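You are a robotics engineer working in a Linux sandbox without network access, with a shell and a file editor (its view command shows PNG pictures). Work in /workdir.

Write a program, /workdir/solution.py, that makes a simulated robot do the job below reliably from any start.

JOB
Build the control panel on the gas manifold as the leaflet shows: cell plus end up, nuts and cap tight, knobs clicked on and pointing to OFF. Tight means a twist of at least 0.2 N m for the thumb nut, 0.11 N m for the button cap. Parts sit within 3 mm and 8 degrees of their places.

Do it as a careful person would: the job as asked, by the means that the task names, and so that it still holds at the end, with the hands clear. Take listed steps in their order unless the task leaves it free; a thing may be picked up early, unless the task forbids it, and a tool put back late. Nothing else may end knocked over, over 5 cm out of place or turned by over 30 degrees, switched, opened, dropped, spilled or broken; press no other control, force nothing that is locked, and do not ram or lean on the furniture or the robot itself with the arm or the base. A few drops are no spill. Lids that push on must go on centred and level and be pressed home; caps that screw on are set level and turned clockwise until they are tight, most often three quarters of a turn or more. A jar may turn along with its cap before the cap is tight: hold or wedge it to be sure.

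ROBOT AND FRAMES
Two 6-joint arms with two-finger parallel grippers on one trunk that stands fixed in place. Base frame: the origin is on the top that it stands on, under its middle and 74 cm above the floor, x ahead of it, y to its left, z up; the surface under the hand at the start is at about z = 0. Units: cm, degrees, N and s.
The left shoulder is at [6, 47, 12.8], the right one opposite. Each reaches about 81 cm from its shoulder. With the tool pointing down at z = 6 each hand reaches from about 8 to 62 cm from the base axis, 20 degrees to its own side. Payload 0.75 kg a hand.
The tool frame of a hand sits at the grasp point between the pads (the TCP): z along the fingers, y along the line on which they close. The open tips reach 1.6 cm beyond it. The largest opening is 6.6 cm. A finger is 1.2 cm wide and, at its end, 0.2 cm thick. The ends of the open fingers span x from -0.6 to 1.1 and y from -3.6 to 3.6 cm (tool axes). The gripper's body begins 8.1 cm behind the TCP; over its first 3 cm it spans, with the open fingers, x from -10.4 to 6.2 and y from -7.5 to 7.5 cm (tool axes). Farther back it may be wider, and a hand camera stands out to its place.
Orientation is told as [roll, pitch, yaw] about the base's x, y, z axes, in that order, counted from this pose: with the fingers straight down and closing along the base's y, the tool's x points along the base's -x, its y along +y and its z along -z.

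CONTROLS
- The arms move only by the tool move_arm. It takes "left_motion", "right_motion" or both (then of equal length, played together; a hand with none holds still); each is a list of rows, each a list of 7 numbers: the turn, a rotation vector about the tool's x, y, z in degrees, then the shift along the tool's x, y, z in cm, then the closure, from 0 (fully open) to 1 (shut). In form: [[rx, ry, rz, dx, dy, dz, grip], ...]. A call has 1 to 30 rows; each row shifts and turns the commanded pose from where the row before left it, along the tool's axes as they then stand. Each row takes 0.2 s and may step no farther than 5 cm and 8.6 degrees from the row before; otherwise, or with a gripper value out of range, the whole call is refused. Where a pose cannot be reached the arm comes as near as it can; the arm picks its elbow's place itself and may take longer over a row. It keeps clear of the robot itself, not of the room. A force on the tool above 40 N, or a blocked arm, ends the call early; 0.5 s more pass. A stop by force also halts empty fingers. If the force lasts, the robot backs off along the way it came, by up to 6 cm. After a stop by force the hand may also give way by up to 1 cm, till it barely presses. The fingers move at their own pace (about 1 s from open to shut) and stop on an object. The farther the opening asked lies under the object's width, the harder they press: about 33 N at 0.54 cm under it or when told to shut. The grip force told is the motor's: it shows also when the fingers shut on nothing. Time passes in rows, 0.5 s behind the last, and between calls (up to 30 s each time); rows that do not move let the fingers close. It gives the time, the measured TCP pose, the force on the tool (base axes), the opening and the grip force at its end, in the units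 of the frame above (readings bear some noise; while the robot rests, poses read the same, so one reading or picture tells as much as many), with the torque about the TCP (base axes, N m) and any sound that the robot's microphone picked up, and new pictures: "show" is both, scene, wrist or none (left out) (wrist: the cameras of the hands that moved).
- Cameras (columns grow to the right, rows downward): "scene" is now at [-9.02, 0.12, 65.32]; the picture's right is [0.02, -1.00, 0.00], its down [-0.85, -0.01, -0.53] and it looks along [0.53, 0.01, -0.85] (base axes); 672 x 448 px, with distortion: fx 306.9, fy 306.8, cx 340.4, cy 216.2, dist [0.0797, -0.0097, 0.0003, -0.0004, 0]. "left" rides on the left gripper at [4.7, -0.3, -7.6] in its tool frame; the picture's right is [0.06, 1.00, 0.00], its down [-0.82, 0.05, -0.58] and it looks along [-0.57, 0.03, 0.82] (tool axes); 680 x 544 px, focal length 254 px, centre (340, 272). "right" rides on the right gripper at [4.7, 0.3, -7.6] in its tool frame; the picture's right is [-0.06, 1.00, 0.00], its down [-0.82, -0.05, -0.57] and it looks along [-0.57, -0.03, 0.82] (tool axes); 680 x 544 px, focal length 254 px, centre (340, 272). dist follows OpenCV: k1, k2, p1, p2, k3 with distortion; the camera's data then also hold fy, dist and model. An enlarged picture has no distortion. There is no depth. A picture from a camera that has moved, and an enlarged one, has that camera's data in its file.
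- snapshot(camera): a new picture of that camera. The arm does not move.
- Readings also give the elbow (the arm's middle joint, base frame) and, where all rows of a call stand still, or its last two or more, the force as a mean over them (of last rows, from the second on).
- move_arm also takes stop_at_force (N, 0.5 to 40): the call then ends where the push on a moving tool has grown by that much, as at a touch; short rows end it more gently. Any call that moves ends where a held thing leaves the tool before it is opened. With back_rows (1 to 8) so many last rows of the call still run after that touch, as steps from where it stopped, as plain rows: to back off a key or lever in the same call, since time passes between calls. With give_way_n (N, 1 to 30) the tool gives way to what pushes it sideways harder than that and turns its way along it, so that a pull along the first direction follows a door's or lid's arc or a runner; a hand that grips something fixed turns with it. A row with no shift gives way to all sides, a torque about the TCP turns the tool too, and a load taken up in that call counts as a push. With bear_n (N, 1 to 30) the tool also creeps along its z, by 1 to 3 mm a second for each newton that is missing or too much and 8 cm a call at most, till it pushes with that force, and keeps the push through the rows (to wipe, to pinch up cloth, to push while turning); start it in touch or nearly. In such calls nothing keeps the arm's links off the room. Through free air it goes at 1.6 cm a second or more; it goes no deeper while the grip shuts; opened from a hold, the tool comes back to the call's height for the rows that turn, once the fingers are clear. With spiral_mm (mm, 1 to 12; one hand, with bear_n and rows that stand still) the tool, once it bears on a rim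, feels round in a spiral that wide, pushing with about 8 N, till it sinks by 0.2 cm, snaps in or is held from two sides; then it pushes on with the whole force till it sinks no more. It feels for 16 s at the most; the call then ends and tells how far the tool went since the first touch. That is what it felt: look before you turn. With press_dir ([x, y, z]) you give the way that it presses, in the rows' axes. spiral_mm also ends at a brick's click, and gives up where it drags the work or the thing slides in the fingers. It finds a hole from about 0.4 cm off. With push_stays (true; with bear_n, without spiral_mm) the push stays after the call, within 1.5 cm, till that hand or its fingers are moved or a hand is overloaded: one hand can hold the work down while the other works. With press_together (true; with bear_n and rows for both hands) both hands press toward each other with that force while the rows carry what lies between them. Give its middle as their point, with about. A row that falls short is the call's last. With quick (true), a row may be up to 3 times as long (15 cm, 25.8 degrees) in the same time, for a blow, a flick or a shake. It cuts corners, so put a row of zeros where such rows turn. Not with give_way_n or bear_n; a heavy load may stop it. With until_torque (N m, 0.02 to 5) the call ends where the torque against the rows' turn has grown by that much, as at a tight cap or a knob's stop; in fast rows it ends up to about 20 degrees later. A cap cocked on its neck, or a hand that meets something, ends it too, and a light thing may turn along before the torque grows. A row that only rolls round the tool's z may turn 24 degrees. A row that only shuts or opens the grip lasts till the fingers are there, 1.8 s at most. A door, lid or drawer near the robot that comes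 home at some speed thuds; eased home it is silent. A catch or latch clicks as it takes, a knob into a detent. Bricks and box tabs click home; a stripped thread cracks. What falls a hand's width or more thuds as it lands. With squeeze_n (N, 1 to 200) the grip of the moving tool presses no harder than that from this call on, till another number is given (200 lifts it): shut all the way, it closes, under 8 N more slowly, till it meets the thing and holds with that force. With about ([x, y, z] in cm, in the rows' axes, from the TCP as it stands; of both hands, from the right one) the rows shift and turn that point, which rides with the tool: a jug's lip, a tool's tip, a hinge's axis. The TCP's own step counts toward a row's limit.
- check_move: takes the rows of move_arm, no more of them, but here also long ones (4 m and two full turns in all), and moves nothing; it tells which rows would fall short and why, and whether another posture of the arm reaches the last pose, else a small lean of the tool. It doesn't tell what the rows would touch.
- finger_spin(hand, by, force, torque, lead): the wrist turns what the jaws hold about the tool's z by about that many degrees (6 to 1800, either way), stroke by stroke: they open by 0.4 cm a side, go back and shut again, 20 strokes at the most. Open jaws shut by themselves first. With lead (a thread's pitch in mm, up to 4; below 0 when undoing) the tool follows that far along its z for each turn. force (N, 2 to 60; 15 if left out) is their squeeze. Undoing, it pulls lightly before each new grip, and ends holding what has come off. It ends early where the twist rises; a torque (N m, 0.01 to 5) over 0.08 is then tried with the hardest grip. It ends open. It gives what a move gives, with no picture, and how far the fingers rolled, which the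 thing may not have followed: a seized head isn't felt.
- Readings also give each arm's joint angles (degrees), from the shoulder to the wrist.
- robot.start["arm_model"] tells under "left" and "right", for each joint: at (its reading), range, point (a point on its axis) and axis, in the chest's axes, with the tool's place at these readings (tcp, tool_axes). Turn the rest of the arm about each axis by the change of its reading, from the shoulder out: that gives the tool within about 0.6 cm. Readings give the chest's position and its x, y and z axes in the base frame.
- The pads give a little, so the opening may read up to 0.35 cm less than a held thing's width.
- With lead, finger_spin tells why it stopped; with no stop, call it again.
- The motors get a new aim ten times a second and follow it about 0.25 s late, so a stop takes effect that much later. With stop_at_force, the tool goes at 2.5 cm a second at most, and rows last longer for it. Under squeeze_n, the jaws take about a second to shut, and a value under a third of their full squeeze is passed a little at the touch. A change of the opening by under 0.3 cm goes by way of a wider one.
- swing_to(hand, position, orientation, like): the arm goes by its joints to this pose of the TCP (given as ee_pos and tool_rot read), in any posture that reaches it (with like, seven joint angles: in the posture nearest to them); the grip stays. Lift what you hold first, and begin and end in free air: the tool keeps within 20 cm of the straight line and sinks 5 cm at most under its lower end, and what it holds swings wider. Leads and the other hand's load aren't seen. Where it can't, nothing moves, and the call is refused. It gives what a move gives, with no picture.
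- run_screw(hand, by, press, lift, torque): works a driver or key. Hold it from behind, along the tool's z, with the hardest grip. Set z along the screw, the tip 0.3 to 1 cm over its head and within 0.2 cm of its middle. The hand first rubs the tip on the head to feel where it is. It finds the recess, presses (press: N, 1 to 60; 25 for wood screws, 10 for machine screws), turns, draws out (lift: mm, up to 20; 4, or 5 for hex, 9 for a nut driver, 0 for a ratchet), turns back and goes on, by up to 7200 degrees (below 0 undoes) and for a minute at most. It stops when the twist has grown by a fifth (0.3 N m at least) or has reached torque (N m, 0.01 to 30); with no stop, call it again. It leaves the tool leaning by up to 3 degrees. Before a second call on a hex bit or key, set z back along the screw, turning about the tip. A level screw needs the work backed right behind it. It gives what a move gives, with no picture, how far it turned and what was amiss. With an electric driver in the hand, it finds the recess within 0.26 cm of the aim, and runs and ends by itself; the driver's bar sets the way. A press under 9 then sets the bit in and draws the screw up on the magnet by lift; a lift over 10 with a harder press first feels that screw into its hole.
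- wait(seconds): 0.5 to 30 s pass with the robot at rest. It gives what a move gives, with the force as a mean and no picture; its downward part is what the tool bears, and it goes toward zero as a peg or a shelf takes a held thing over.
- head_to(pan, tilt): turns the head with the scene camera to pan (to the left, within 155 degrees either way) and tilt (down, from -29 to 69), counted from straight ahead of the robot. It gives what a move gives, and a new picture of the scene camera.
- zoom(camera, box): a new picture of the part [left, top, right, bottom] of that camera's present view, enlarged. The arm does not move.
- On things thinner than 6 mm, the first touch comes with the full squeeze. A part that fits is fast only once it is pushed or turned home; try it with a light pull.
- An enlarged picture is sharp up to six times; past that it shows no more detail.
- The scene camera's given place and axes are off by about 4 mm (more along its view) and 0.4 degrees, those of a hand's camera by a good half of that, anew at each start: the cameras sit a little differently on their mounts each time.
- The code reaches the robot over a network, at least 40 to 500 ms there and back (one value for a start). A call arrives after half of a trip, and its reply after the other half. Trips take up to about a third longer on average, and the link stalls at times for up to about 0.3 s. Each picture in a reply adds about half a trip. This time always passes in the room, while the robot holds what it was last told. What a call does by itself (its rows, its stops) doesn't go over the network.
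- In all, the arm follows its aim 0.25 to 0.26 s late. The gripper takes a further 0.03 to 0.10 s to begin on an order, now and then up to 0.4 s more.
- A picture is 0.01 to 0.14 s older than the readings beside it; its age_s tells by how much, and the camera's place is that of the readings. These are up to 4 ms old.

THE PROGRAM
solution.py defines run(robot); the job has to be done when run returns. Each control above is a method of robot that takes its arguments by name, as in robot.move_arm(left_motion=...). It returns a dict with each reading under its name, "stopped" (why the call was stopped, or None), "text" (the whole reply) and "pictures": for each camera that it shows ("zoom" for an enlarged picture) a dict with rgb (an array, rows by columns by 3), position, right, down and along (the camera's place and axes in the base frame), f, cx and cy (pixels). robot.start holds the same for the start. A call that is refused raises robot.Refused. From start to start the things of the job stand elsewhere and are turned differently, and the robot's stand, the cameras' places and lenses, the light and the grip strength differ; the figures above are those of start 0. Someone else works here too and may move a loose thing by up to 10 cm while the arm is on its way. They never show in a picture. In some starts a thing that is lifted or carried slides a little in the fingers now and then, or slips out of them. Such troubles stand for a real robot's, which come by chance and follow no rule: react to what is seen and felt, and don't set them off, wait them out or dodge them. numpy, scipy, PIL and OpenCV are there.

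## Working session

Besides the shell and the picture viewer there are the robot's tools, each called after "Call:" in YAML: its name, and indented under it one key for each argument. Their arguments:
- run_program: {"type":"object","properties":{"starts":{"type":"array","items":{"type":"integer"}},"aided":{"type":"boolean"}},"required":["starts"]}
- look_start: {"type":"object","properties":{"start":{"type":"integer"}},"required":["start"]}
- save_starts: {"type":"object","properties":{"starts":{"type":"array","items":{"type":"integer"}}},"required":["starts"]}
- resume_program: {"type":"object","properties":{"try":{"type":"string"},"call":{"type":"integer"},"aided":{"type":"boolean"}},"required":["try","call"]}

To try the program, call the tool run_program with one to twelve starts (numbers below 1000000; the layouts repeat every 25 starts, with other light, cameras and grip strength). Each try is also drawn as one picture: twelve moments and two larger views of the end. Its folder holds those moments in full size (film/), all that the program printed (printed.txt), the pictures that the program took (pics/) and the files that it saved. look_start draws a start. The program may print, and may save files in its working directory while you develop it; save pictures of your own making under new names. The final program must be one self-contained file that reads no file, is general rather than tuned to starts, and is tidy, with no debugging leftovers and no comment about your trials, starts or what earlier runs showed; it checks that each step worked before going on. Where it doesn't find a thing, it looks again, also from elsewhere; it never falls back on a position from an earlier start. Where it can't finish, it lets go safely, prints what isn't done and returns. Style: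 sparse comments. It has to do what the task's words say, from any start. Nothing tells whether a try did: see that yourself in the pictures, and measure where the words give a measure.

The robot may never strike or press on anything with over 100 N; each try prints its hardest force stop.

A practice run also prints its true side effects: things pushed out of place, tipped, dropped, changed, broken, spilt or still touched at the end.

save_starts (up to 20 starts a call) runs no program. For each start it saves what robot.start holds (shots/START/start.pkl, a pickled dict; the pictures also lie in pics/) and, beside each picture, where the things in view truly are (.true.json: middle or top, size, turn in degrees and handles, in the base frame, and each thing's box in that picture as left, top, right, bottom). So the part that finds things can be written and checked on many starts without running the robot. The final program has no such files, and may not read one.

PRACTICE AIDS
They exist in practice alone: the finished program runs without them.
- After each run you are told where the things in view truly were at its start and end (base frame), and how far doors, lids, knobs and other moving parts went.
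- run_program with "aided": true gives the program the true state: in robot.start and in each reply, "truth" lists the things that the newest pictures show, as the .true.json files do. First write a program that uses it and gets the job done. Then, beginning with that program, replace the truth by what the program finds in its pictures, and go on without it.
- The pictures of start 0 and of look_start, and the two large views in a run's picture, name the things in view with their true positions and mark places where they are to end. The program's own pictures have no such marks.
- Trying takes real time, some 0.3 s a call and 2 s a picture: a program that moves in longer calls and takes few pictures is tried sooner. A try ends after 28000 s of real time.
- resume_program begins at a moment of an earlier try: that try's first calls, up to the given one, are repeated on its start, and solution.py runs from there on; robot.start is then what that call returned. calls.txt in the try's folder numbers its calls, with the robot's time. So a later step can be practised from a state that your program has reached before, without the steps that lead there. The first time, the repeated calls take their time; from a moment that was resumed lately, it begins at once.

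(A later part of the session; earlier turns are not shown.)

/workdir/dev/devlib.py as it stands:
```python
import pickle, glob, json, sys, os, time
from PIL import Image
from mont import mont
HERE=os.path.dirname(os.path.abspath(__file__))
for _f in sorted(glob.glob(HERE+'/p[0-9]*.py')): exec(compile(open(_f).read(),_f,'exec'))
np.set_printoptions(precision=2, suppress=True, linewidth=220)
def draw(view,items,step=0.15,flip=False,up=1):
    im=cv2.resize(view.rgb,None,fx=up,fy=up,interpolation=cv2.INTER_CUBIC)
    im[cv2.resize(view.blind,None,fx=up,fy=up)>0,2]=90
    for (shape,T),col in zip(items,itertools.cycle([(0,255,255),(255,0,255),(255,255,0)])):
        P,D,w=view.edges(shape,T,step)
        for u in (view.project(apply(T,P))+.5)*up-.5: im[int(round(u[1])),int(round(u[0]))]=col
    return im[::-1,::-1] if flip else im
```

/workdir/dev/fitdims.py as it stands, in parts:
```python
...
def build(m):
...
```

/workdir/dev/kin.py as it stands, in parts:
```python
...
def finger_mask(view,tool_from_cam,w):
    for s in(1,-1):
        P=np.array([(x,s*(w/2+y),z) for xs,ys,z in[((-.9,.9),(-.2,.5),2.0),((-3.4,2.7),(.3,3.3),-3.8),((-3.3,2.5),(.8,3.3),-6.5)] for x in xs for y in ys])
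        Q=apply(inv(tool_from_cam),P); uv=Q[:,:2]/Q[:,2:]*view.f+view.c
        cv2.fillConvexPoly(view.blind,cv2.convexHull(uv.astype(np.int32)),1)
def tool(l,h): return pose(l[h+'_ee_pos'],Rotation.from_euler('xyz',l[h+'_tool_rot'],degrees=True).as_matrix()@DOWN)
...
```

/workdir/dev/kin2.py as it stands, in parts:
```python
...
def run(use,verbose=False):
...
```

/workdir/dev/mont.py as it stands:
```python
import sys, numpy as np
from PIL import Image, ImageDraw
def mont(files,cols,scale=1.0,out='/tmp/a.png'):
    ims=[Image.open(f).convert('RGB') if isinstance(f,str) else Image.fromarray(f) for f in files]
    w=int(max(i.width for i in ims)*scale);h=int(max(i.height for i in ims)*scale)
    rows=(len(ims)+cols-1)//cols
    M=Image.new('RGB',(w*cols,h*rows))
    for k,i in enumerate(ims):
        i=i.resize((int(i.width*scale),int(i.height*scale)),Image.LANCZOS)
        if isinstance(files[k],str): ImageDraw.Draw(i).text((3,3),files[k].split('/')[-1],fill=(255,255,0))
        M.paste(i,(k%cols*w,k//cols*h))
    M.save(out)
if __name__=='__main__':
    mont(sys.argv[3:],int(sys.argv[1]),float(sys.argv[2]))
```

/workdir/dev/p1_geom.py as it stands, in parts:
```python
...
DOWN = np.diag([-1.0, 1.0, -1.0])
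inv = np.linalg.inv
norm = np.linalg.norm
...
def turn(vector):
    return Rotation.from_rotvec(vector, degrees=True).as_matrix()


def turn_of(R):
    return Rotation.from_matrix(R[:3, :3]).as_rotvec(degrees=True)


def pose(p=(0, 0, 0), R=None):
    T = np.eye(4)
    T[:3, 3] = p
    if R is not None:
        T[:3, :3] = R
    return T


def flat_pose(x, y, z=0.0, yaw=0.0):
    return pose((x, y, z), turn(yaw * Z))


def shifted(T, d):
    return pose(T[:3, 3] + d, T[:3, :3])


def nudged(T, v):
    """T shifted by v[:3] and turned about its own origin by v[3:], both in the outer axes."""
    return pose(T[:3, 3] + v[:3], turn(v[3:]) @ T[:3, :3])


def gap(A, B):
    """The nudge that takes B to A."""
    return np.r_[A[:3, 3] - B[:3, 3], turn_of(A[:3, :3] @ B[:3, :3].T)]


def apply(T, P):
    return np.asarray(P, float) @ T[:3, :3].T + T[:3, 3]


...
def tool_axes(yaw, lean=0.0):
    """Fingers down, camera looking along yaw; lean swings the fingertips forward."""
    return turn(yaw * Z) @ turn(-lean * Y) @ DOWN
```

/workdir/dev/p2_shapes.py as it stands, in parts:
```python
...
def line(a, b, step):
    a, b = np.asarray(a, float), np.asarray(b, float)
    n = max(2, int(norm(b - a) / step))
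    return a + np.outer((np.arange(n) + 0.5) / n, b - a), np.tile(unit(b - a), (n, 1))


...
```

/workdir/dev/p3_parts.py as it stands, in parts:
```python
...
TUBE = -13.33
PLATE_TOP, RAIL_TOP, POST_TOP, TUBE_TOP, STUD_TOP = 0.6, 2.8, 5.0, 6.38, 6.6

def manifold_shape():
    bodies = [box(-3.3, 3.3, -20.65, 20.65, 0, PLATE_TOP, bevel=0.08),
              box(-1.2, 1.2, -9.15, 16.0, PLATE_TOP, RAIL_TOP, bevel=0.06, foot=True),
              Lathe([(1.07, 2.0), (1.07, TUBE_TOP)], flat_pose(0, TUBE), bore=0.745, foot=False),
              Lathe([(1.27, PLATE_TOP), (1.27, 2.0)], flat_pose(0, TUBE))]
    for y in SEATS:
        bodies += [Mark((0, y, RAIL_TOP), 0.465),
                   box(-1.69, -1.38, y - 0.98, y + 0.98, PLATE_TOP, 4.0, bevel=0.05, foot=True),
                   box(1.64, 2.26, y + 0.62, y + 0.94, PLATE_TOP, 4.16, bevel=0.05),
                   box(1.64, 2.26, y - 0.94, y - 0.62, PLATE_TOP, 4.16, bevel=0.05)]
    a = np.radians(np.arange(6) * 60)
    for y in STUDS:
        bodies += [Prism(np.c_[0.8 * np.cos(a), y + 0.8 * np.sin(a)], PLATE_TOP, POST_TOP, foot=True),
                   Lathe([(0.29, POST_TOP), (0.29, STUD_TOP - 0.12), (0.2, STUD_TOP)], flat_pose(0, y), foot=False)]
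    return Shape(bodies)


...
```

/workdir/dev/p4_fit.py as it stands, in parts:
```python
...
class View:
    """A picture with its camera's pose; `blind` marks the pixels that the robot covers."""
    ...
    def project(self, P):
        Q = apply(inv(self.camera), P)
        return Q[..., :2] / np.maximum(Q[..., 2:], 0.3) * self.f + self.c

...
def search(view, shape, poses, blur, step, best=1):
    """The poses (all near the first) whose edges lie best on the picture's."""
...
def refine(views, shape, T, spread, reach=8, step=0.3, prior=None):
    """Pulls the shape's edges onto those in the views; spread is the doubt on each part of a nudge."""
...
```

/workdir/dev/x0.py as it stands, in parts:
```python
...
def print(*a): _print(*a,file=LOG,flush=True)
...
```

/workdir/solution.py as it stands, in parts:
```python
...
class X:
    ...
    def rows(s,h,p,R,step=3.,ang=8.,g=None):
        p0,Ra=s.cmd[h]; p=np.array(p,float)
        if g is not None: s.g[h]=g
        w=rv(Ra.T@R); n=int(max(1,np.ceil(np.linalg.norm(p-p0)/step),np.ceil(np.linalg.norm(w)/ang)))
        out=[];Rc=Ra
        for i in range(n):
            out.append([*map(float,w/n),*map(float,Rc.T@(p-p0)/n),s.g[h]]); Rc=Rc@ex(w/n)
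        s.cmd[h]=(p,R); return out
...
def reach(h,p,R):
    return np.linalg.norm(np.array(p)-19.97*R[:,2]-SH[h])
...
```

View /tmp/a.png

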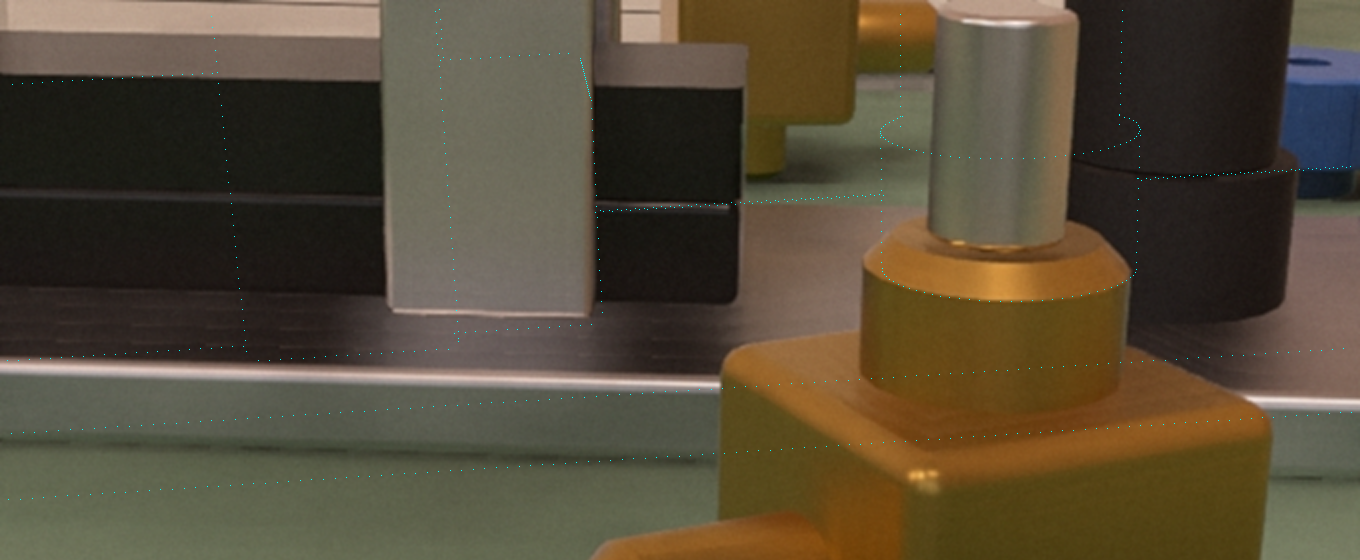

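```bash
cd /workdir/dev; cat > /tmp/m.py <<'EOF'
import sys; sys.path.insert(0,'/workdir/dev')
from fitdims import *
m={'L': 20.683, 'W': 3.32, 'zb': 0.6, 'zr': 2.749, 'rw': 1.209, 'ra': 16.002, 'rb': -9.131, 'hr': 0.483, 'tx0': -1.679, 'tx1': -1.367, 'tw': 0.971, 'tz': 3.948, 'px0': 1.624, 'px1': 2.26, 'py0': 0.611, 'py1': 0.952, 'pz': 4.101, 'ty': -13.326, 'tubez': 6.312, 'tr': 1.077, 'tb': 0.75, 'cr': 1.274, 'cz': 1.97, 'sy': 18.643, 'sz': 6.546, 'xz': 4.978, 'xr': 0.796, 'sr': 0.289}
sh=build(m); ims=[]
for nm in('valve','valve2'):
    Vs=[View(pickle.load(open(f'../runs/006_start0/{nm}{k}.pkl','rb'))) for k in('_full','')]
    import kin; kin.finger_mask(Vs[0],np.array([[-0.06,-0.816,-0.575,4.7],[0.998,-0.048,-0.035,.3],[0,-0.576,0.818,-7.6],[0,0,0,1]]),6.6)
    C=Vs[0].camera; M=flat_pose(40.3,0.3); W=C@pose((0,0,0))
    hyp=[W@pose(R=turn(np.array(r)))@inv(W)@M for r in itertools.product(np.arange(-9,9.1,.5),np.arange(-9,9.1,.5),np.arange(-9,9.1,1))]
    T=search(Vs[0],sh,[M]+hyp,5,.5)[0]; T=refine(Vs[:1],sh,T,[2,2,2,5,5,5],reach=8,step=.2).T; f=refine(Vs,sh,T,[2,2,2,5,5,5],reach=10,step=.1); T=f.T; print(f.share)
    V=Vs[1]; im=draw(V,[(sh,T)],flip=False,step=.1,up=2)
    for z in(0,-.2):
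        for u in (V.project(apply(T,line((-3.32,-20,z),(-3.32,20,z),.2)[0]))+.5)*2:
            if 0<u[0]<1358 and 0<u[1]<1086: im[int(u[1]):int(u[1])+2,int(u[0]):int(u[0])+2]=(255,0,0)
    ims.append(im[::-1,::-1][100:700,:800].copy())
mont(ims,2)
EOF
python3 /tmp/m.py
```

```text
0.6195321332289764
0.6505606945377501
```

View /tmp/a.png

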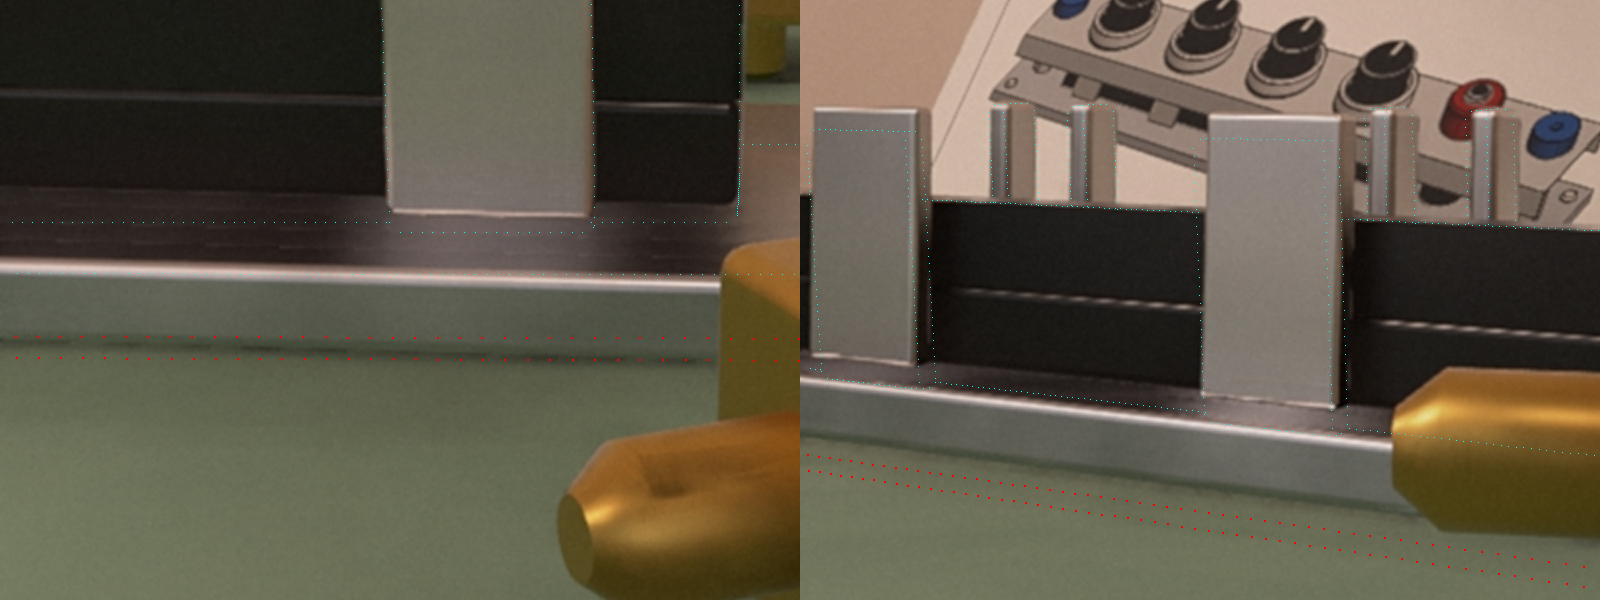

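```bash
cd /workdir/dev; python3 - <<'EOF'
s=open('p3_parts.py').read()
s=s.replace("0.6, 2.8, 5.0, 6.38, 6.6","0.8, 2.96, 5.18, 6.52, 6.76").replace("box(-3.3, 3.3, -20.65, 20.65, 0, PLATE_TOP, bevel=0.08)","box(-3.32, 3.32, -20.68, 20.68, 0, PLATE_TOP, bevel=0.1)")
s=s.replace("(1.07, 2.0), (1.07, TUBE_TOP)","(1.075, 2.18), (1.075, TUBE_TOP)").replace("(1.27, 2.0)","(1.27, 2.18)").replace("0.745","0.75").replace("0.465","0.48").replace("PLATE_TOP, 4.0,","PLATE_TOP, 4.15,").replace("4.16","4.3").replace("1.64,","1.62,").replace("0.94","0.95").replace("0.62","0.61").replace("-1.69, -1.38","-1.68, -1.37")
open('p3_parts.py','w').write(s)
EOF
python3 kin.py | grep -v step | head -13; cat > /tmp/m.py <<'EOF'
import sys; sys.path.insert(0,'/workdir/dev')
from kin2 import *
run([]); run(['sag','bl'],True)
EOF
python3 /tmp/m.py | cut -c1-130
```

```text
0 [40.29 -0.01  0.  ] 0.1005828793191323 0.9106162294081759 6.293874025344849
r cal [62 23 70  0 87 63] sh 0.98  566 [-0.38  0.53 -1.02] [-0.36 -3.7  -6.61]
r cal [ 49  14  89   0  79 -11] sh 0.90 1404 [ 0.13  0.65 -0.67] [ 1.61 -1.06 -6.59]
r cal [ 42  23  72  -5  86 -78] sh 0.89 1012 [-0.13  0.62 -0.69] [ 1.83  1.45 -6.38]
r cal [  41   41   42    0   97 -129] sh 0.93  463 [-0.17  0.38 -0.64] [ 0.2   2.02 -6.13]
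r cal [ 53  38  46 -16 116 -42] sh 0.88 1666 [ 0.01  0.39 -0.82] [ 1.91 -0.4  -5.85]
r cal [ 55  -7 130  -5  28   8] sh 0.90 1100 [ 0.09  0.86 -0.61] [ 0.88 -2.19 -7.95]
r cal [ 46  41  44  19 111  50] sh 0.94  556 [-0.02  0.54 -0.82] [ 0.07 -1.24 -5.94]
r cal [ 59  34  58   0  90 109] sh 0.91 1043 [ 0.05  0.5  -0.61] [-1.47 -0.92 -6.41]
r cal [ 86  14  85 -20  82  90] sh 0.96  639 [-0.31  0.74 -1.14] [-1.05 -2.85 -6.58]
r cal [ -6 -20 118  26  81 -90] sh 0.86 1168 [-0.   -0.62  0.64] [ 0.42  1.83 -5.61]
r cal [62 24 68  0 88 62] sh 0.98  570 [-0.57  0.71 -1.11] [ 0.05 -4.21 -6.2 ]
l cal [62 23 69  0 88 62] sh 0.98  659 [-0.58  0.43 -0.98] [-1.32 -3.68 -0.56]
[] 0 cost 32.9 35 M [-0.13  0.29  0.51]
[] 1 cost 21.8 33 M [-0.31 -0.29 -0.4 ]
[] 3 cost 18.9 35 M [0.16 0.45 0.9 ]
['sag', 'bl'] 0 cost 31.9 35 M [-0.07  0.31  0.5 ]
[ 0.31  0.38 -0.25  0.83  1.61 -1.1  -0.   -0.01 -0.01 -0.22 -0.08  0.    0.17 -0.16 -0.03  0.12 -0.    0.01  0.01  0.02  0.01  0.
[ 1.04  0.85 -0.63 -1.22 -1.33 -5.59 -0.   -0.04  0.06 -0.3  -0.07 -0.   -0.13  0.07  0.43  0.13 -0.14 -0.01 -0.02  0.    0.01  0.
r [63 34 59  0 87 63] [-0.1  0.8 -1.3  0.2  0.6 -0.2] [-0.48 -0.14 -0.35] [ 0.01 -1.92 -0.35] sd [0.19 0.21 0.7 ]
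r [ 49  25  78   0  79 -11] [-0.4 -1.4 -0.1  0.1  0.4 -0.6] [ 0.03 -0.    0.  ] [ 0.09 -0.09 -0.13] sd [0.13 0.13 0.61]
r [ 42  34  61  -5  86 -77] [-0.2  0.7 -0.8 -0.2  0.4 -0.2] [-0.17  0.09 -0.03] [ 0.29  0.6  -0.08] sd [0.12 0.11 0.5 ]
r [  41   52   30    0   97 -129] [-0.2  0.3 -0.  -0.1 -0.2 -0.2] [-0.06 -0.04  0.08] [-0.03  0.47 -0.08] sd [0.12 0.1  0.52]
r [ 53  49  35 -16 116 -42] [-0.   0.3 -0.5 -0.1  0.2  0.1] [ 0.05 -0.07 -0.08] [-0.09 -0.23 -0.26] sd [0.14 0.12 0.55]
r [ 55   5 118  -5  28   8] [ 0.5 -1.   0.6 -0.8 -0.6  1.1] [ 0.07 -0.05 -0.36] [ 0.63 -0.89 -0.81] sd [0.16 0.24 0.89]
r [ 46  52  33  19 111  50] [-0.2  0.6 -0.8  0.2  0.5  0.4] [ 0.12 -0.03  0.14] [-0.15  0.48 -0.32] sd [0.13 0.14 0.59]
r [ 59  45  47   0  90 109] [-0.1 -1.3 -0.5 -0.1 -0.2 -0.1] [-0.02  0.01  0.11] [-0.11  0.11 -0.24] sd [0.09 0.08 0.47]
r [ 86  26  74 -20  82  90] [-0.2 -1.8 -0.   0.2  0.2 -0.7] [-0.26 -0.1  -0.7 ] [ 0.17 -1.36 -0.16] sd [0.32 0.53 1.21]
r [ -6  -9 107  26  81 -90] [ 0.7  0.6 -0.6 -0.6 -0.2  0.6] [-0.25 -0.7   1.24] [-0.5   0.78  0.46] sd [0.49 0.79 1.1 ]
r [62 35 57  0 88 62] [ 0.  -0.1  0.5  0.3 -0.2  0.1] [-0.67  0.05 -0.44] [ 0.44 -2.42 -0.05] sd [0.19 0.22 0.72]
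r [53 39 57  0 84 53] [-0.2  0.2  0.3  0.1 -0.6 -0.2] [-0.    0.06 -0.1 ] [ 0.34 -0.23  0.29] sd [0.12 0.12 0.62]
r [52 40 57  0 84 52] [-0.1  0.1  0.3  0.1 -0.4 -0.1] [ 0.03  0.06 -0.08] [ 0.35 -0.08  0.25] sd [0.11 0.1  0.59]
r [52 40 56  0 84 52] [-0.2  0.2 -0.1  0.1 -0.1 -0.2] [-0.01  0.05 -0.09] [ 0.28 -0.18  0.25] sd [0.11 0.09 0.57]
r [52 40 56  0 84 52] [-0.2  0.1 -0.1  0.1 -0.  -0.2] [-0.07 -0.06  0.04] [-0.2  -0.12 -0.03] sd [0.1  0.06 0.54]
r [52 40 56  0 84 52] [-0.  -0.2  0.5  0.1 -0.3 -0. ] [-0.07 -0.05  0.06] [-0.24 -0.07 -0.09] sd [0.11 0.06 0.55]
r [52 40 56  0 84 52] [ 0.1 -0.4  0.5  0.1 -0.2  0.1] [-0.04 -0.05  0.06] [-0.25 -0.   -0.13] sd [0.1  0.06 0.54]
r [52 40 57  0 83 52] [ 0.1 -0.7  0.3  0.1 -0.1  0.1] [ 0.    0.05 -0.07] [ 0.25 -0.18  0.24] sd [0.1  0.11 0.57]
r [53 40 57  0 83 53] [ 0.  -1.   0.3  0.  -0.   0. ] [-0.02  0.08 -0.1 ] [ 0.35 -0.22  0.27] sd [0.1  0.11 0.56]
r [53 40 58  0 82 53] [ 0.  -0.9  0.4  0.1 -0.2  0.1] [ 0.05  0.08 -0.1 ] [ 0.37 -0.15  0.24] sd [0.1  0.11 0.58]
r [53 40 59  0 81 53] [-0.  -0.6  0.2  0.1 -0.   0.1] [ 0.02  0.06 -0.08] [ 0.38 -0.17  0.26] sd [0.09 0.1  0.53]
r [53 40 59  0 82 52] [ 0.  -0.8 -0.4  0.   0.4  0.1] [ 0.02  0.06 -0.1 ] [ 0.39 -0.1   0.24] sd [0.1  0.11 0.55]
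r [53 40 58  0 83 52] [ 0.  -0.9 -0.7  0.1  0.3  0.1] [ 0.03  0.08 -0.13] [ 0.47 -0.1   0.23] sd [0.1  0.11 0.56]
r [53 40 58  0 84 53] [ 0.  -0.9 -0.7  0.1  0.4  0.1] [ 0.05  0.08 -0.11] [ 0.45 -0.1   0.23] sd [0.11 0.11 0.58]
l [-62  34  58   0  88 -62] [-0.1  0.6 -0.  -0.2 -0.3 -0.1] [-0.81  0.17 -0.87] [ 0.46 -3.71  0.28] sd [0.21 0.22 0.79]
l [-49  25  77   0  79  11] [ 0.3 -1.2  0.5  0.  -0.2  0.6] [ 0.05 -0.01  0.04] [ 0.2   0.11 -0.05] sd [0.15 0.15 0.65]
l [-42  34  61   5  86  77] [ 0.1  0.8 -0.8  0.1  0.3  0.3] [-0.1   0.01  0.08] [-0.38  0.32 -0.01] sd [0.15 0.2  0.62]
l [-41  52  31   0  97 129] [ 0.   0.5 -0.4  0.2  0.1  0.3] [-0.05 -0.22  0.01] [0.7  0.39 0.49] sd [0.15 0.12 0.63]
l [-53  49  35  16 115  42] [-0.1  0.6 -0.5  0.2  0.3 -0.5] [ 0.05 -0.04  0.08] [0.32 0.2  0.09] sd [0.18 0.14 0.61]
l [-55   4 119   5  28  -8] [-0.5 -0.6  0.3  0.5 -0.5 -1.3] [0.04 0.03 0.02] [ 0.01  0.02 -0.04] sd [0.16 0.22 0.9 ]
l [-46  52  33 -19 111 -50] [ 0.1  0.9 -1.1 -0.5  0.7 -0.4] [ 0.05 -0.19  0.  ] [-0.55  0.16 -0.48] sd [0.15 0.16 0.62]
l [ -59   45   47    0   90 -109] [-0.3 -1.1 -0.7 -0.2  0.6 -0.1] [ 0.03 -0.04  0.01] [-0.08 -0.    0.  ] sd [0.09 0.08 0.47]
l [-86  25  73  21  82 -90] [ 0.1 -1.4  0.2 -0.6 -0.1  0.6] [-0.08 -0.18 -0.4 ] [-0.29 -0.77 -0.27] sd [0.35 0.55 1.26]
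l [  6  -9 107 -26  81  90] [-0.8  0.9 -0.7  0.9 -0.3 -0.9] [0.01 0.36 0.48] [ 0.48  0.28 -0.31] sd [0.47 0.82 1.15]
l [-62  33  59   0  87 -62] [-0.1  1.2 -1.6 -0.3  1.  -0.2] [-0.6   0.11 -0.68] [ 0.3  -2.93  0.11] sd [0.2  0.21 0.76]
['sag', 'bl'] 1 cost 20.4 33 M [-0.29 -0.24 -0.37]
[-0.33 -0.06  0.23 -0.56 -0.55 -2.13 -0.    0.01 -0.02 -0.14 -0.04  0.    0.26 -0.13 -0.13  0.02 -0.3   0.01  0.03  0.03  0.03 -0.
[ 1.64  0.71 -0.2  -5.23  0.69 -2.18  0.   -0.02 -0.   -0.13  0.19  0.    0.01 -0.15  0.23 -0.18  0.04  0.01 -0.02  0.02  0.01 -0.
['sag', 'bl'] 3 cost 16.6 35 M [0.21 0.45 0.89]
[-0.87 -0.23 -0.49  4.38 -0.07 -2.37  0.    0.02  0.18  0.03  0.16  0.    0.15 -0.16 -0.39 -0.15  0.1   0.01 -0.01 -0.11  0.03  0.
[ 0.38  0.07  0.04  0.98 -2.71  2.11 -0.   -0.02 -0.05 -0.08  0.14  0.    0.1   0.25  0.1  -0.09 -0.07 -0.01  0.02  0.01  0.    0.
```

```bash
cd /workdir/dev; cat > /tmp/m.py <<'EOF'
import sys; sys.path.insert(0,'/workdir/dev')
from kin import *
out=pickle.load(open('kin.pkl','rb'))
S,D=pickle.load(open(f'../runs/008_start0/D.pkl','rb'))
D=[d for d in D if d[0] in('cal','step')]
k=24
v=View(D[k][4]); T=tool(D[k][3],'left'); finger_mask(v,inv(T)@v.camera,6.6); Tm=out[0][1][k][5]
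u=v.project(Tm[:3,3]).astype(int)
a=draw(v,[(MANIFOLD,Tm)],up=6,step=.2)[(u[1]-35)*6:(u[1]+60)*6,(u[0]-130)*6:(u[0]+130)*6][::-1,::-1]
mont([a],1)
EOF
python3 /tmp/m.py
```

```text
(no output)
```

View /tmp/a.png

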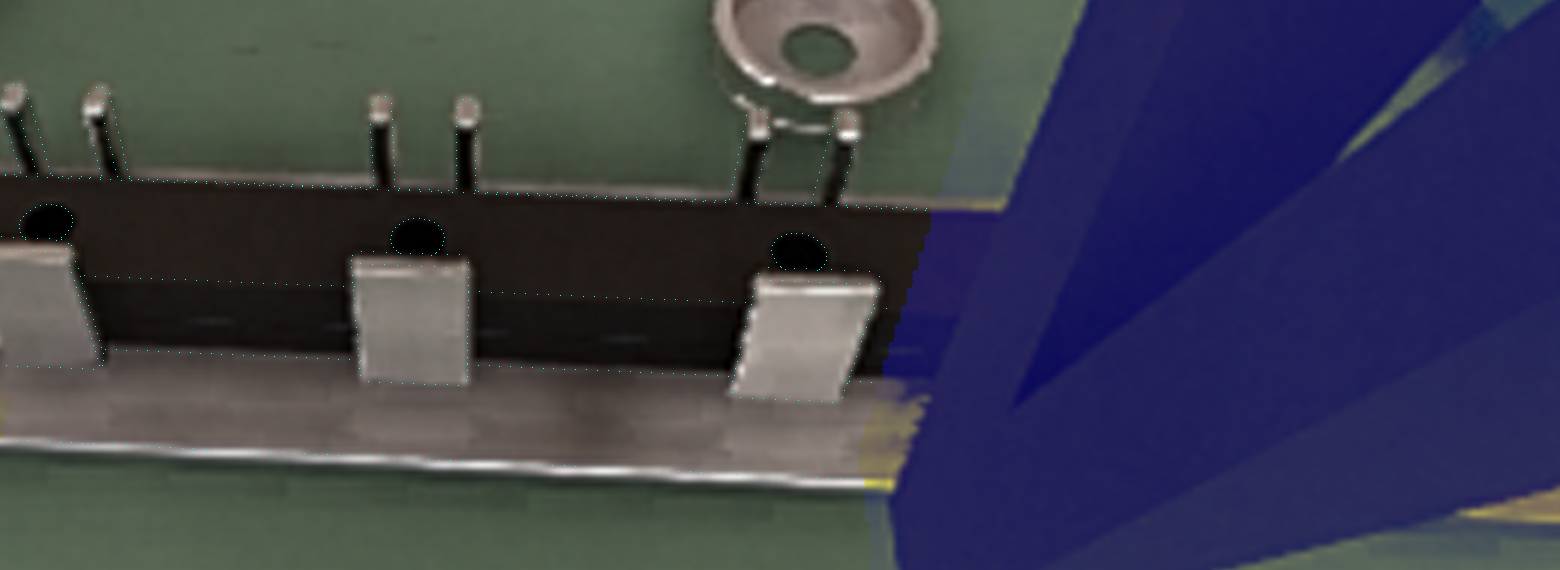

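```bash
cd /workdir/dev; cat > p5_kin.py <<'EOF'
# ---------------------------------------------------------------- kinematics
# Joints: waist, shoulder, elbow, forearm roll, wrist pitch, wrist roll.

SHOULDER_Y = {'left': 47.0, 'right': -47.0}
UPPER_ARM, FOREARM, HAND = 30.594, 30.0, 19.97
JOINT_AXES = (Z, Y, Y, Z, Y, Z)
LINKS = (0, UPPER_ARM, 0, FOREARM, 0, HAND)
LOWER = np.array([-170, -80, 7, -100, 14, -168])
UPPER = np.array([170, 79, 160, 100, 123, 168])


def shoulder(side):
    return np.array([6.0, SHOULDER_Y[side], 12.8])


def joint_frames(side, q):
    """The frame after each joint, then the tool's."""
    frames, T = [], pose(shoulder(side))
    for axis, c, s, length in zip(JOINT_AXES, np.cos(np.radians(q)), np.sin(np.radians(q)), LINKS):
        R = [[c, -s, 0], [s, c, 0], [0, 0, 1]] if axis[2] else [[c, 0, s], [0, 1, 0], [-s, 0, c]]
        frames.append(T @ pose(R=R))
        T = frames[-1] @ pose(length * Z)
    return frames + [T]


def forward(side, q):
    return joint_frames(side, q)[-1]


def inverse(side, T):
    """Joint angles, elbow up; the elbow reads zero where the pose is out of reach."""
    w = T[:3, 3] - HAND * T[:3, 2] - shoulder(side)
    d = norm(w)
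    bend = np.pi - np.arccos(np.clip((UPPER_ARM ** 2 + FOREARM ** 2 - d * d) / (2 * UPPER_ARM * FOREARM), -1, 1))
    lift = np.arccos(w[2] / d) - np.arctan2(FOREARM * np.sin(bend), UPPER_ARM + FOREARM * np.cos(bend))
    waist = np.arctan2(w[1], w[0])
    cw, sw, cp, sp = np.cos(waist), np.sin(waist), np.cos(lift + bend), np.sin(lift + bend)
    W = np.array([[cw * cp, sw * cp, -sp], [-sw, cw, 0], [cw * sp, sw * sp, cp]]) @ T[:3, :3]
    return np.degrees([waist, lift, bend, np.arctan2(W[1, 2], W[0, 2]),
                       np.arccos(np.clip(W[2, 2], -1, 1)), np.arctan2(W[2, 1], -W[2, 0])])


def jacobian(side, q):
    """The tool's shift (cm) and turn (radians) for a radian at each joint."""
    frames = joint_frames(side, q)
    axes = np.array([F[:3, :3] @ a for F, a in zip(frames, JOINT_AXES)])
    arms = frames[-1][:3, 3] - np.array([F[:3, 3] for F in frames[:-1]])
    return np.c_[np.cross(axes, arms), axes].T


def read_pose(reply, side):
    R = Rotation.from_euler('xyz', reply[side + '_tool_rot'], degrees=True).as_matrix() @ DOWN
    return pose(reply[side + '_ee_pos'], R)


EOF
cat > e1.py <<'EOF'
import pickle
def run(robot):
    rng=np.random.default_rng(1); D=[]
    for h,P,R in(('right',[34,-8,16],tool_axes(20)),('left',[28,35,13],tool_axes(-30,10))):
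        cmd=read_pose(robot.start,h)
        def go(T,n,pad):
            nonlocal cmd
            d=gap(T,cmd); rows=[]; A=cmd
            for i in range(n):
                B=nudged(cmd,d*(i+1)/n); E=inv(A)@B; rows.append([*turn_of(E),*E[:3,3],0]); A=B
            cmd=T
            r=robot.move_arm(**{h+'_motion':np.array(rows+[[0]*7]*pad).tolist()})
            D.append((h,cmd,n,pad,{k:v for k,v in r.items() if k!='pictures'}))
        if h=='right': robot.swing_to(hand='left',position=[28,35,20],orientation=[0,0,0])
        else: cmd=pose([28,35,20],DOWN)
        T0=pose(P,R); go(T0,10,0); q0=inverse(h,T0); q=q0.copy()
        for rep in range(4):
            s=rng.choice([-1,1],6) if rep%2==0 else -s
            for k in range(9):
                q=q+s*np.array([.2,.4,.4,.3,.3,.3]); go(forward(h,q),1,0)
            go(cmd,1,0); go(cmd,1,8)
        for k in range(25):
            q=q0+rng.normal(size=6)*[1,1.3,1.3,1.5,1.5,1.5]; go(forward(h,q),int(rng.choice([2,4])),1)
        go(shifted(T0,[-5,-20*(h=='right'),8]),10,0)
    pickle.dump(D,open('D.pkl','wb'))
EOF
cat p1_geom.py p5_kin.py e1.py > ../solution.py
```

```text
(no output)
```

Call:
run_program:
  starts: [0,26]

```text
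start 0: the program ran to its end; ended at 207 s after 143 calls; force stops 0; side effects: none; picture: runs/009_start0/film.png
truly, at the start (base frame, cm): panel fascia middle [14.6, -3.3, 0.9], turned -97.0 degrees; gas valve middle [29.7, -10.2, 2.6], turned 29.0 degrees; dial ring middle [48.1, -1.5, 0.6], turned -49.0 degrees; gas valve middle [45.7, -28.6, 2.6], turned -113.0 degrees; dial ring middle [28.7, 38.8, 0.6], turned 140.0 degrees; gas valve middle [48.4, -10.0, 2.6], turned -171.0 degrees; dial ring middle [59.1, 33.2, 0.6], turned -121.0 degrees; gas valve middle [42.1, -38.2, 2.6], turned -78.0 degrees; dial ring middle [17.1, 22.0, 0.6], turned 159.0 degrees; igniter cell middle [52.5, -39.4, 2.5], turned 121.0 degrees; valve knob middle [48.1, 19.9, 1.3], turned -12.0 degrees; valve knob middle [45.3, 45.2, 1.3], turned -44.0 degrees; valve knob middle [46.7, 33.0, 1.3], turned 67.0 degrees; valve knob middle [35.0, 26.2, 1.3], turned -170.0 degrees; thumb nut middle [48.4, -16.6, 0.9], turned 50.0 degrees; thumb nut middle [30.5, -44.3, 0.9], turned -135.0 degrees
truly, at the end (base frame, cm): panel fascia middle [14.6, -3.3, 0.9], turned -97.0 degrees; gas valve middle [29.7, -10.2, 2.6], turned 29.0 degrees; dial ring middle [48.1, -1.5, 0.6], turned -49.0 degrees; gas valve middle [45.7, -28.6, 2.6], turned -113.0 degrees; dial ring middle [28.7, 38.8, 0.6], turned 140.0 degrees; gas valve middle [48.4, -10.0, 2.6], turned -171.0 degrees; dial ring middle [59.1, 33.2, 0.6], turned -121.0 degrees; gas valve middle [42.1, -38.2, 2.6], turned -78.0 degrees; dial ring middle [17.1, 22.0, 0.6], turned 159.0 degrees; valve knob middle [48.1, 19.9, 1.3], turned -12.0 degrees; valve knob middle [45.3, 45.2, 1.3], turned -44.0 degrees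; valve knob middle [46.7, 33.0, 1.3], turned 67.0 degrees; valve knob middle [35.0, 26.2, 1.3], turned -170.0 degrees; thumb nut middle [48.4, -16.6, 0.9], turned 50.0 degrees; thumb nut middle [30.5, -44.3, 0.9], turned -135.0 degrees; button cap middle [59.2, -36.6, 1.2], turned 138.0 degrees

start 26: the program ran to its end; ended at 209 s after 143 calls; force stops 0; side effects: none; picture: runs/009_start26/film.png
truly, at the start (base frame, cm): panel fascia middle [11.2, 14.5, 0.9], turned -84.0 degrees; gas valve middle [45.8, -12.5, 2.6], turned -96.0 degrees; dial ring middle [48.7, 38.7, 0.6], turned -172.0 degrees; gas valve middle [47.4, -37.0, 2.6], turned 30.0 degrees; dial ring middle [41.1, 39.9, 0.6], turned 180.0 degrees; gas valve middle [38.8, 2.8, 2.6], turned 31.0 degrees; dial ring middle [39.2, 48.2, 0.6], turned -28.0 degrees; gas valve middle [22.7, 5.2, 2.6], turned 177.0 degrees; dial ring middle [41.8, 28.7, 0.6], turned 117.0 degrees; igniter cell middle [46.7, 8.9, 2.5], turned 91.0 degrees; valve knob middle [20.5, 13.4, 1.3], turned 55.0 degrees; valve knob middle [31.9, 37.2, 1.3], turned 122.0 degrees; valve knob middle [26.2, 48.2, 1.3], turned 118.0 degrees; valve knob middle [59.9, 37.8, 1.3], turned 39.0 degrees; thumb nut middle [13.3, -10.9, 0.9], turned -174.0 degrees; thumb nut middle [51.2, -29.2, 0.9], turned -163.0 degrees
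truly, at the end (base frame, cm): panel fascia middle [11.2, 14.5, 0.9], turned -84.0 degrees; gas valve middle [45.8, -12.5, 2.6], turned -96.0 degrees; dial ring middle [48.7, 38.7, 0.6], turned -172.0 degrees; gas valve middle [47.4, -37.0, 2.6], turned 30.0 degrees; dial ring middle [41.1, 39.9, 0.6], turned 180.0 degrees; gas valve middle [38.8, 2.8, 2.6], turned 31.0 degrees; dial ring middle [39.2, 48.2, 0.6], turned -28.0 degrees; gas valve middle [22.7, 5.2, 2.6], turned 177.0 degrees; dial ring middle [41.8, 28.7, 0.6], turned 117.0 degrees; igniter cell middle [46.7, 8.9, 2.5], turned 91.0 degrees; valve knob middle [20.5, 13.4, 1.3], turned 55.0 degrees; valve knob middle [31.9, 37.2, 1.3], turned 122.0 degrees; valve knob middle [26.2, 48.2, 1.3], turned 118.0 degrees; valve knob middle [59.9, 37.8, 1.3], turned 39.0 degrees; thumb nut middle [13.3, -10.9, 0.9], turned -174.0 degrees; thumb nut middle [51.2, -29.2, 0.9], turned -163.0 degrees
```

```bash
cd /workdir/dev; cat > /tmp/m.py <<'EOF'
import sys; sys.path.insert(0,'/workdir/dev')
from devlib import *
import matplotlib; matplotlib.use('Agg')
EOF
python3 /tmp/m.py; cat > /tmp/m.py <<'EOF'
import sys; sys.path.insert(0,'/workdir/dev')
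from devlib import *
for st in(0,26):
  D=pickle.load(open(f'../runs/009_start{st}/D.pkl','rb'))
  for hh in('right','left'):
    E=[];TA=[];prev=None;MV=[]
    for k,(h,cmd,n,pad,l) in enumerate([d for d in D if d[0]==hh]):
        q=inverse(h,read_pose(l,h)); e=inverse(h,cmd)-q; J=jacobian(h,q); tau=J[:3].T@np.array(l[h+'_force'])/100+J[3:].T@np.array(l[h+'_torque'])
        mv=q-prev if prev is not None else q*0; prev=q
        if st==0 and hh=='right' and (k<24 or 45<k<56): print(k,n,pad,'e',e,'mv',mv)
        E.append(e);TA.append(tau);MV.append(mv)
    E=np.array(E);TA=np.array(TA);MV=np.array(MV)
    print(st,hh,'K',np.array([np.polyfit(E[:,j],TA[:,j],1) for j in range(6)]).T.tolist().__repr__()[:0],np.array([np.polyfit(E[:,j],TA[:,j],1)[0] for j in range(6)]).round(3).tolist(),'e0',np.array([np.polyfit(TA[:,j],E[:,j],1)[1] for j in range(6)]))
    for nm,sl in(('slow',slice(1,45)),('rand',slice(45,70))):
        print('   ',nm,'up',np.array([np.median(E[sl][MV[sl,j]>.15,j]) for j in range(6)]),'dn',np.array([np.median(E[sl][MV[sl,j]<-.15,j]) for j in range(6)]),'sd',np.array([np.std(E[sl][MV[sl,j]>.15,j]) for j in range(6)]))
EOF
python3 /tmp/m.py
```

```text
0 10 0 e [ 0.03  0.49 -0.14  0.   -0.35 -0.27] mv [0. 0. 0. 0. 0. 0.]
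1 1 0 e [-0.2   0.08  0.42  0.13 -0.6  -0.1 ] mv [ 0.03  0.81 -0.15  0.17 -0.05 -0.48]
2 1 0 e [-0.22  0.31  0.77  0.26 -0.57 -0.2 ] mv [-0.18  0.17  0.05  0.16 -0.33 -0.19]
3 1 0 e [-0.14  0.4   0.66 -0.02 -0.39 -0.18] mv [-0.28  0.31  0.51  0.58 -0.48 -0.32]
4 1 0 e [-0.33  0.45  0.55  0.23 -0.28 -0.45] mv [-0.02  0.35  0.51  0.06 -0.42 -0.03]
5 1 0 e [-0.35  0.46  0.32  0.26 -0.33 -0.53] mv [-0.18  0.39  0.63  0.27 -0.24 -0.22]
6 1 0 e [-0.2   0.71 -0.05  0.05  0.02 -0.33] mv [-0.34  0.15  0.77  0.51 -0.65 -0.51]
7 1 0 e [-0.29  0.59  0.14  0.25 -0.08 -0.48] mv [-0.12  0.52  0.21  0.1  -0.2  -0.15]
8 1 0 e [-0.2   0.45  0.31  0.18 -0.22 -0.43] mv [-0.29  0.54  0.23  0.36 -0.17 -0.35]
9 1 0 e [-0.    0.76  0.19 -0.06 -0.28 -0.17] mv [-0.39  0.09  0.52  0.55 -0.24 -0.57]
10 1 0 e [ 0.    0.76  0.11 -0.06 -0.2  -0.15] mv [-0.01 -0.    0.08 -0.   -0.08 -0.01]
11 1 8 e [ 0.03  0.61  0.16 -0.04 -0.24 -0.23] mv [-0.02  0.16 -0.06 -0.03  0.04  0.07]
12 1 0 e [ 0.06  0.16 -0.21 -0.05  0.02 -0.23] mv [ 0.17  0.04 -0.02 -0.29  0.04  0.3 ]
13 1 0 e [ 0.15 -0.16 -0.73 -0.32  0.23 -0.03] mv [ 0.1  -0.08  0.11 -0.02  0.1   0.1 ]
14 1 0 e [ 0.09 -0.51 -0.53 -0.09  0.02 -0.16] mv [ 0.26 -0.05 -0.6  -0.53  0.51  0.43]
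15 1 0 e [ 0.14 -0.88 -0.45 -0.29 -0.02  0.06] mv [ 0.15 -0.03 -0.48 -0.11  0.34  0.08]
16 1 0 e [ 0.21 -1.33 -0.63 -0.23  0.11  0.2 ] mv [ 0.13  0.05 -0.22 -0.35  0.16  0.17]
17 1 0 e [-0.11 -1.66 -0.62  0.18  0.17 -0.2 ] mv [ 0.52 -0.07 -0.41 -0.71  0.24  0.69]
18 1 0 e [-0.09 -1.77 -0.64  0.14  0.22 -0.12] mv [ 0.18 -0.29 -0.38 -0.27  0.26  0.22]
19 1 0 e [-0.05 -2.   -0.12  0.14 -0.28 -0.11] mv [ 0.16 -0.16 -0.91 -0.29  0.8   0.29]
20 1 0 e [-0.06 -1.83 -0.41  0.   -0.06 -0.03] mv [ 0.2  -0.58 -0.11 -0.16  0.08  0.23]
21 1 0 e [-0.02 -1.76 -0.41 -0.02  0.01 -0.  ] mv [-0.03 -0.06 -0.    0.02 -0.08 -0.03]
22 1 8 e [-0.1  -1.7  -0.26  0.09 -0.03  0.01] mv [ 0.08 -0.06 -0.15 -0.11  0.05 -0.01]
23 1 0 e [-0.08 -1.28 -0.59  0.07  0.23 -0.29] mv [ 0.17 -0.02 -0.07 -0.28  0.03 -0.01]
46 2 1 e [ 0.21 -1.94  0.29 -0.26 -0.23  0.03] mv [-0.05 -0.48  0.23  0.1  -0.22 -1.85]
47 2 1 e [ 0.1  -1.23 -0.6   0.02  0.52 -0.21] mv [ 0.01 -0.08 -0.24  1.6   1.2  -2.66]
48 4 1 e [ 0.14 -1.76  0.13 -0.26 -0.08  0.04] mv [ 0.05 -0.03 -0.1  -1.34  2.27  2.15]
49 2 1 e [-0.09  0.74 -0.15  0.24  0.01 -0.31] mv [ 0.02  0.71  0.84  0.17 -4.04 -0.46]
50 2 1 e [ 0.22 -1.61 -0.63 -0.02 -0.28  0.27] mv [ 0.18 -1.91 -1.25 -0.84 -0.36  1.75]
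51 4 1 e [ 0.12  0.02 -0.26  0.27  0.42 -0.17] mv [ 0.09  0.01 -0.14  0.71  2.06  1.07]
52 2 1 e [ 0.21 -0.68  0.15 -0.11  0.15 -0.2 ] mv [ 0.54  0.    1.39 -2.12  0.3  -0.48]
53 4 1 e [-0.19 -0.49 -0.69  0.18  0.11 -0.18] mv [-1.58  0.05 -0.23  1.73 -2.8  -1.65]
54 2 1 e [ 0.13  0.18  0.15 -0.03 -0.05  0.19] mv [ 0.46  0.05  0.08 -2.68  2.02  3.12]
55 4 1 e [ 0.1  -1.24  0.09  0.08  0.21 -0.39] mv [ 0.2   0.06  0.06  2.75  0.7  -1.78]
0 right K  [-0.342, -0.145, -1.192, -0.031, 0.167, -0.009] e0 [-0.08 -0.49 -0.06  0.06 -0.11 -0.15]
    slow up [-0.03  0.45  0.2   0.12  0.02 -0.12] dn [-0.25 -1.86 -0.49 -0.05 -0.28 -0.2 ] sd [0.07 0.16 0.24 0.13 0.18 0.14]
    rand up [0.1  0.33 0.22 0.23 0.12 0.04] dn [-0.19 -1.94 -0.41 -0.07 -0.29 -0.22] sd [0.12 0.2  0.34 0.09 0.24 0.14]
0 left K  [-0.145, -0.371, -1.193, 0.002, 0.133, 0.003] e0 [ 0.01 -0.5  -0.36 -0.06 -0.03  0.05]
    slow up [-0.15  0.16 -0.01  0.11  0.12 -0.14] dn [-0.06 -1.29 -0.74 -0.17 -0.09  0.07] sd [0.18 0.12 0.15 0.18 0.17 0.4 ]
    rand up [0.19 0.14 0.24 0.05 0.05 0.06] dn [ 0.01 -1.21 -0.78 -0.18 -0.31  0.22] sd [0.19 0.07 0.17 0.15 0.19 0.22]
26 right K  [-0.558, -0.062, -1.343, 0.05, 0.869, -0.031] e0 [-0.04 -0.08 -0.37 -0.03  0.18 -0.02]
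    slow up [ 0.1   1.   -0.    0.13  0.17  0.15] dn [-0.25 -1.2  -0.56 -0.18 -0.02 -0.08] sd [0.06 0.18 0.2  0.15 0.18 0.12]
    rand up [ 0.11  1.02 -0.06  0.1   0.33  0.18] dn [-0.23 -1.19 -0.74 -0.1  -0.02 -0.22] sd [0.08 0.18 0.13 0.13 0.2  0.16]
26 left K  [-0.18, -0.403, -1.037, -0.067, -0.143, 0.022] e0 [-0.02 -0.42 -0.3  -0.01 -0.06  0.01]
    slow up [0.02 0.21 0.06 0.19 0.07 0.04] dn [-0.13 -1.29 -0.68 -0.19 -0.12 -0.06] sd [0.15 0.1  0.12 0.11 0.13 0.24]
    rand up [ 0.15  0.13  0.12  0.12 -0.    0.2 ] dn [-0.04 -1.19 -0.59 -0.13 -0.37  0.06] sd [0.16 0.1  0.09 0.13 0.16 0.24]Traceback (most recent call last):
  File "/tmp/m.py", line 3, in <module>
    import matplotlib; matplotlib.use('Agg')
    ^^^^^^^^^^^^^^^^^
ModuleNotFoundError: No module named 'matplotlib'
```

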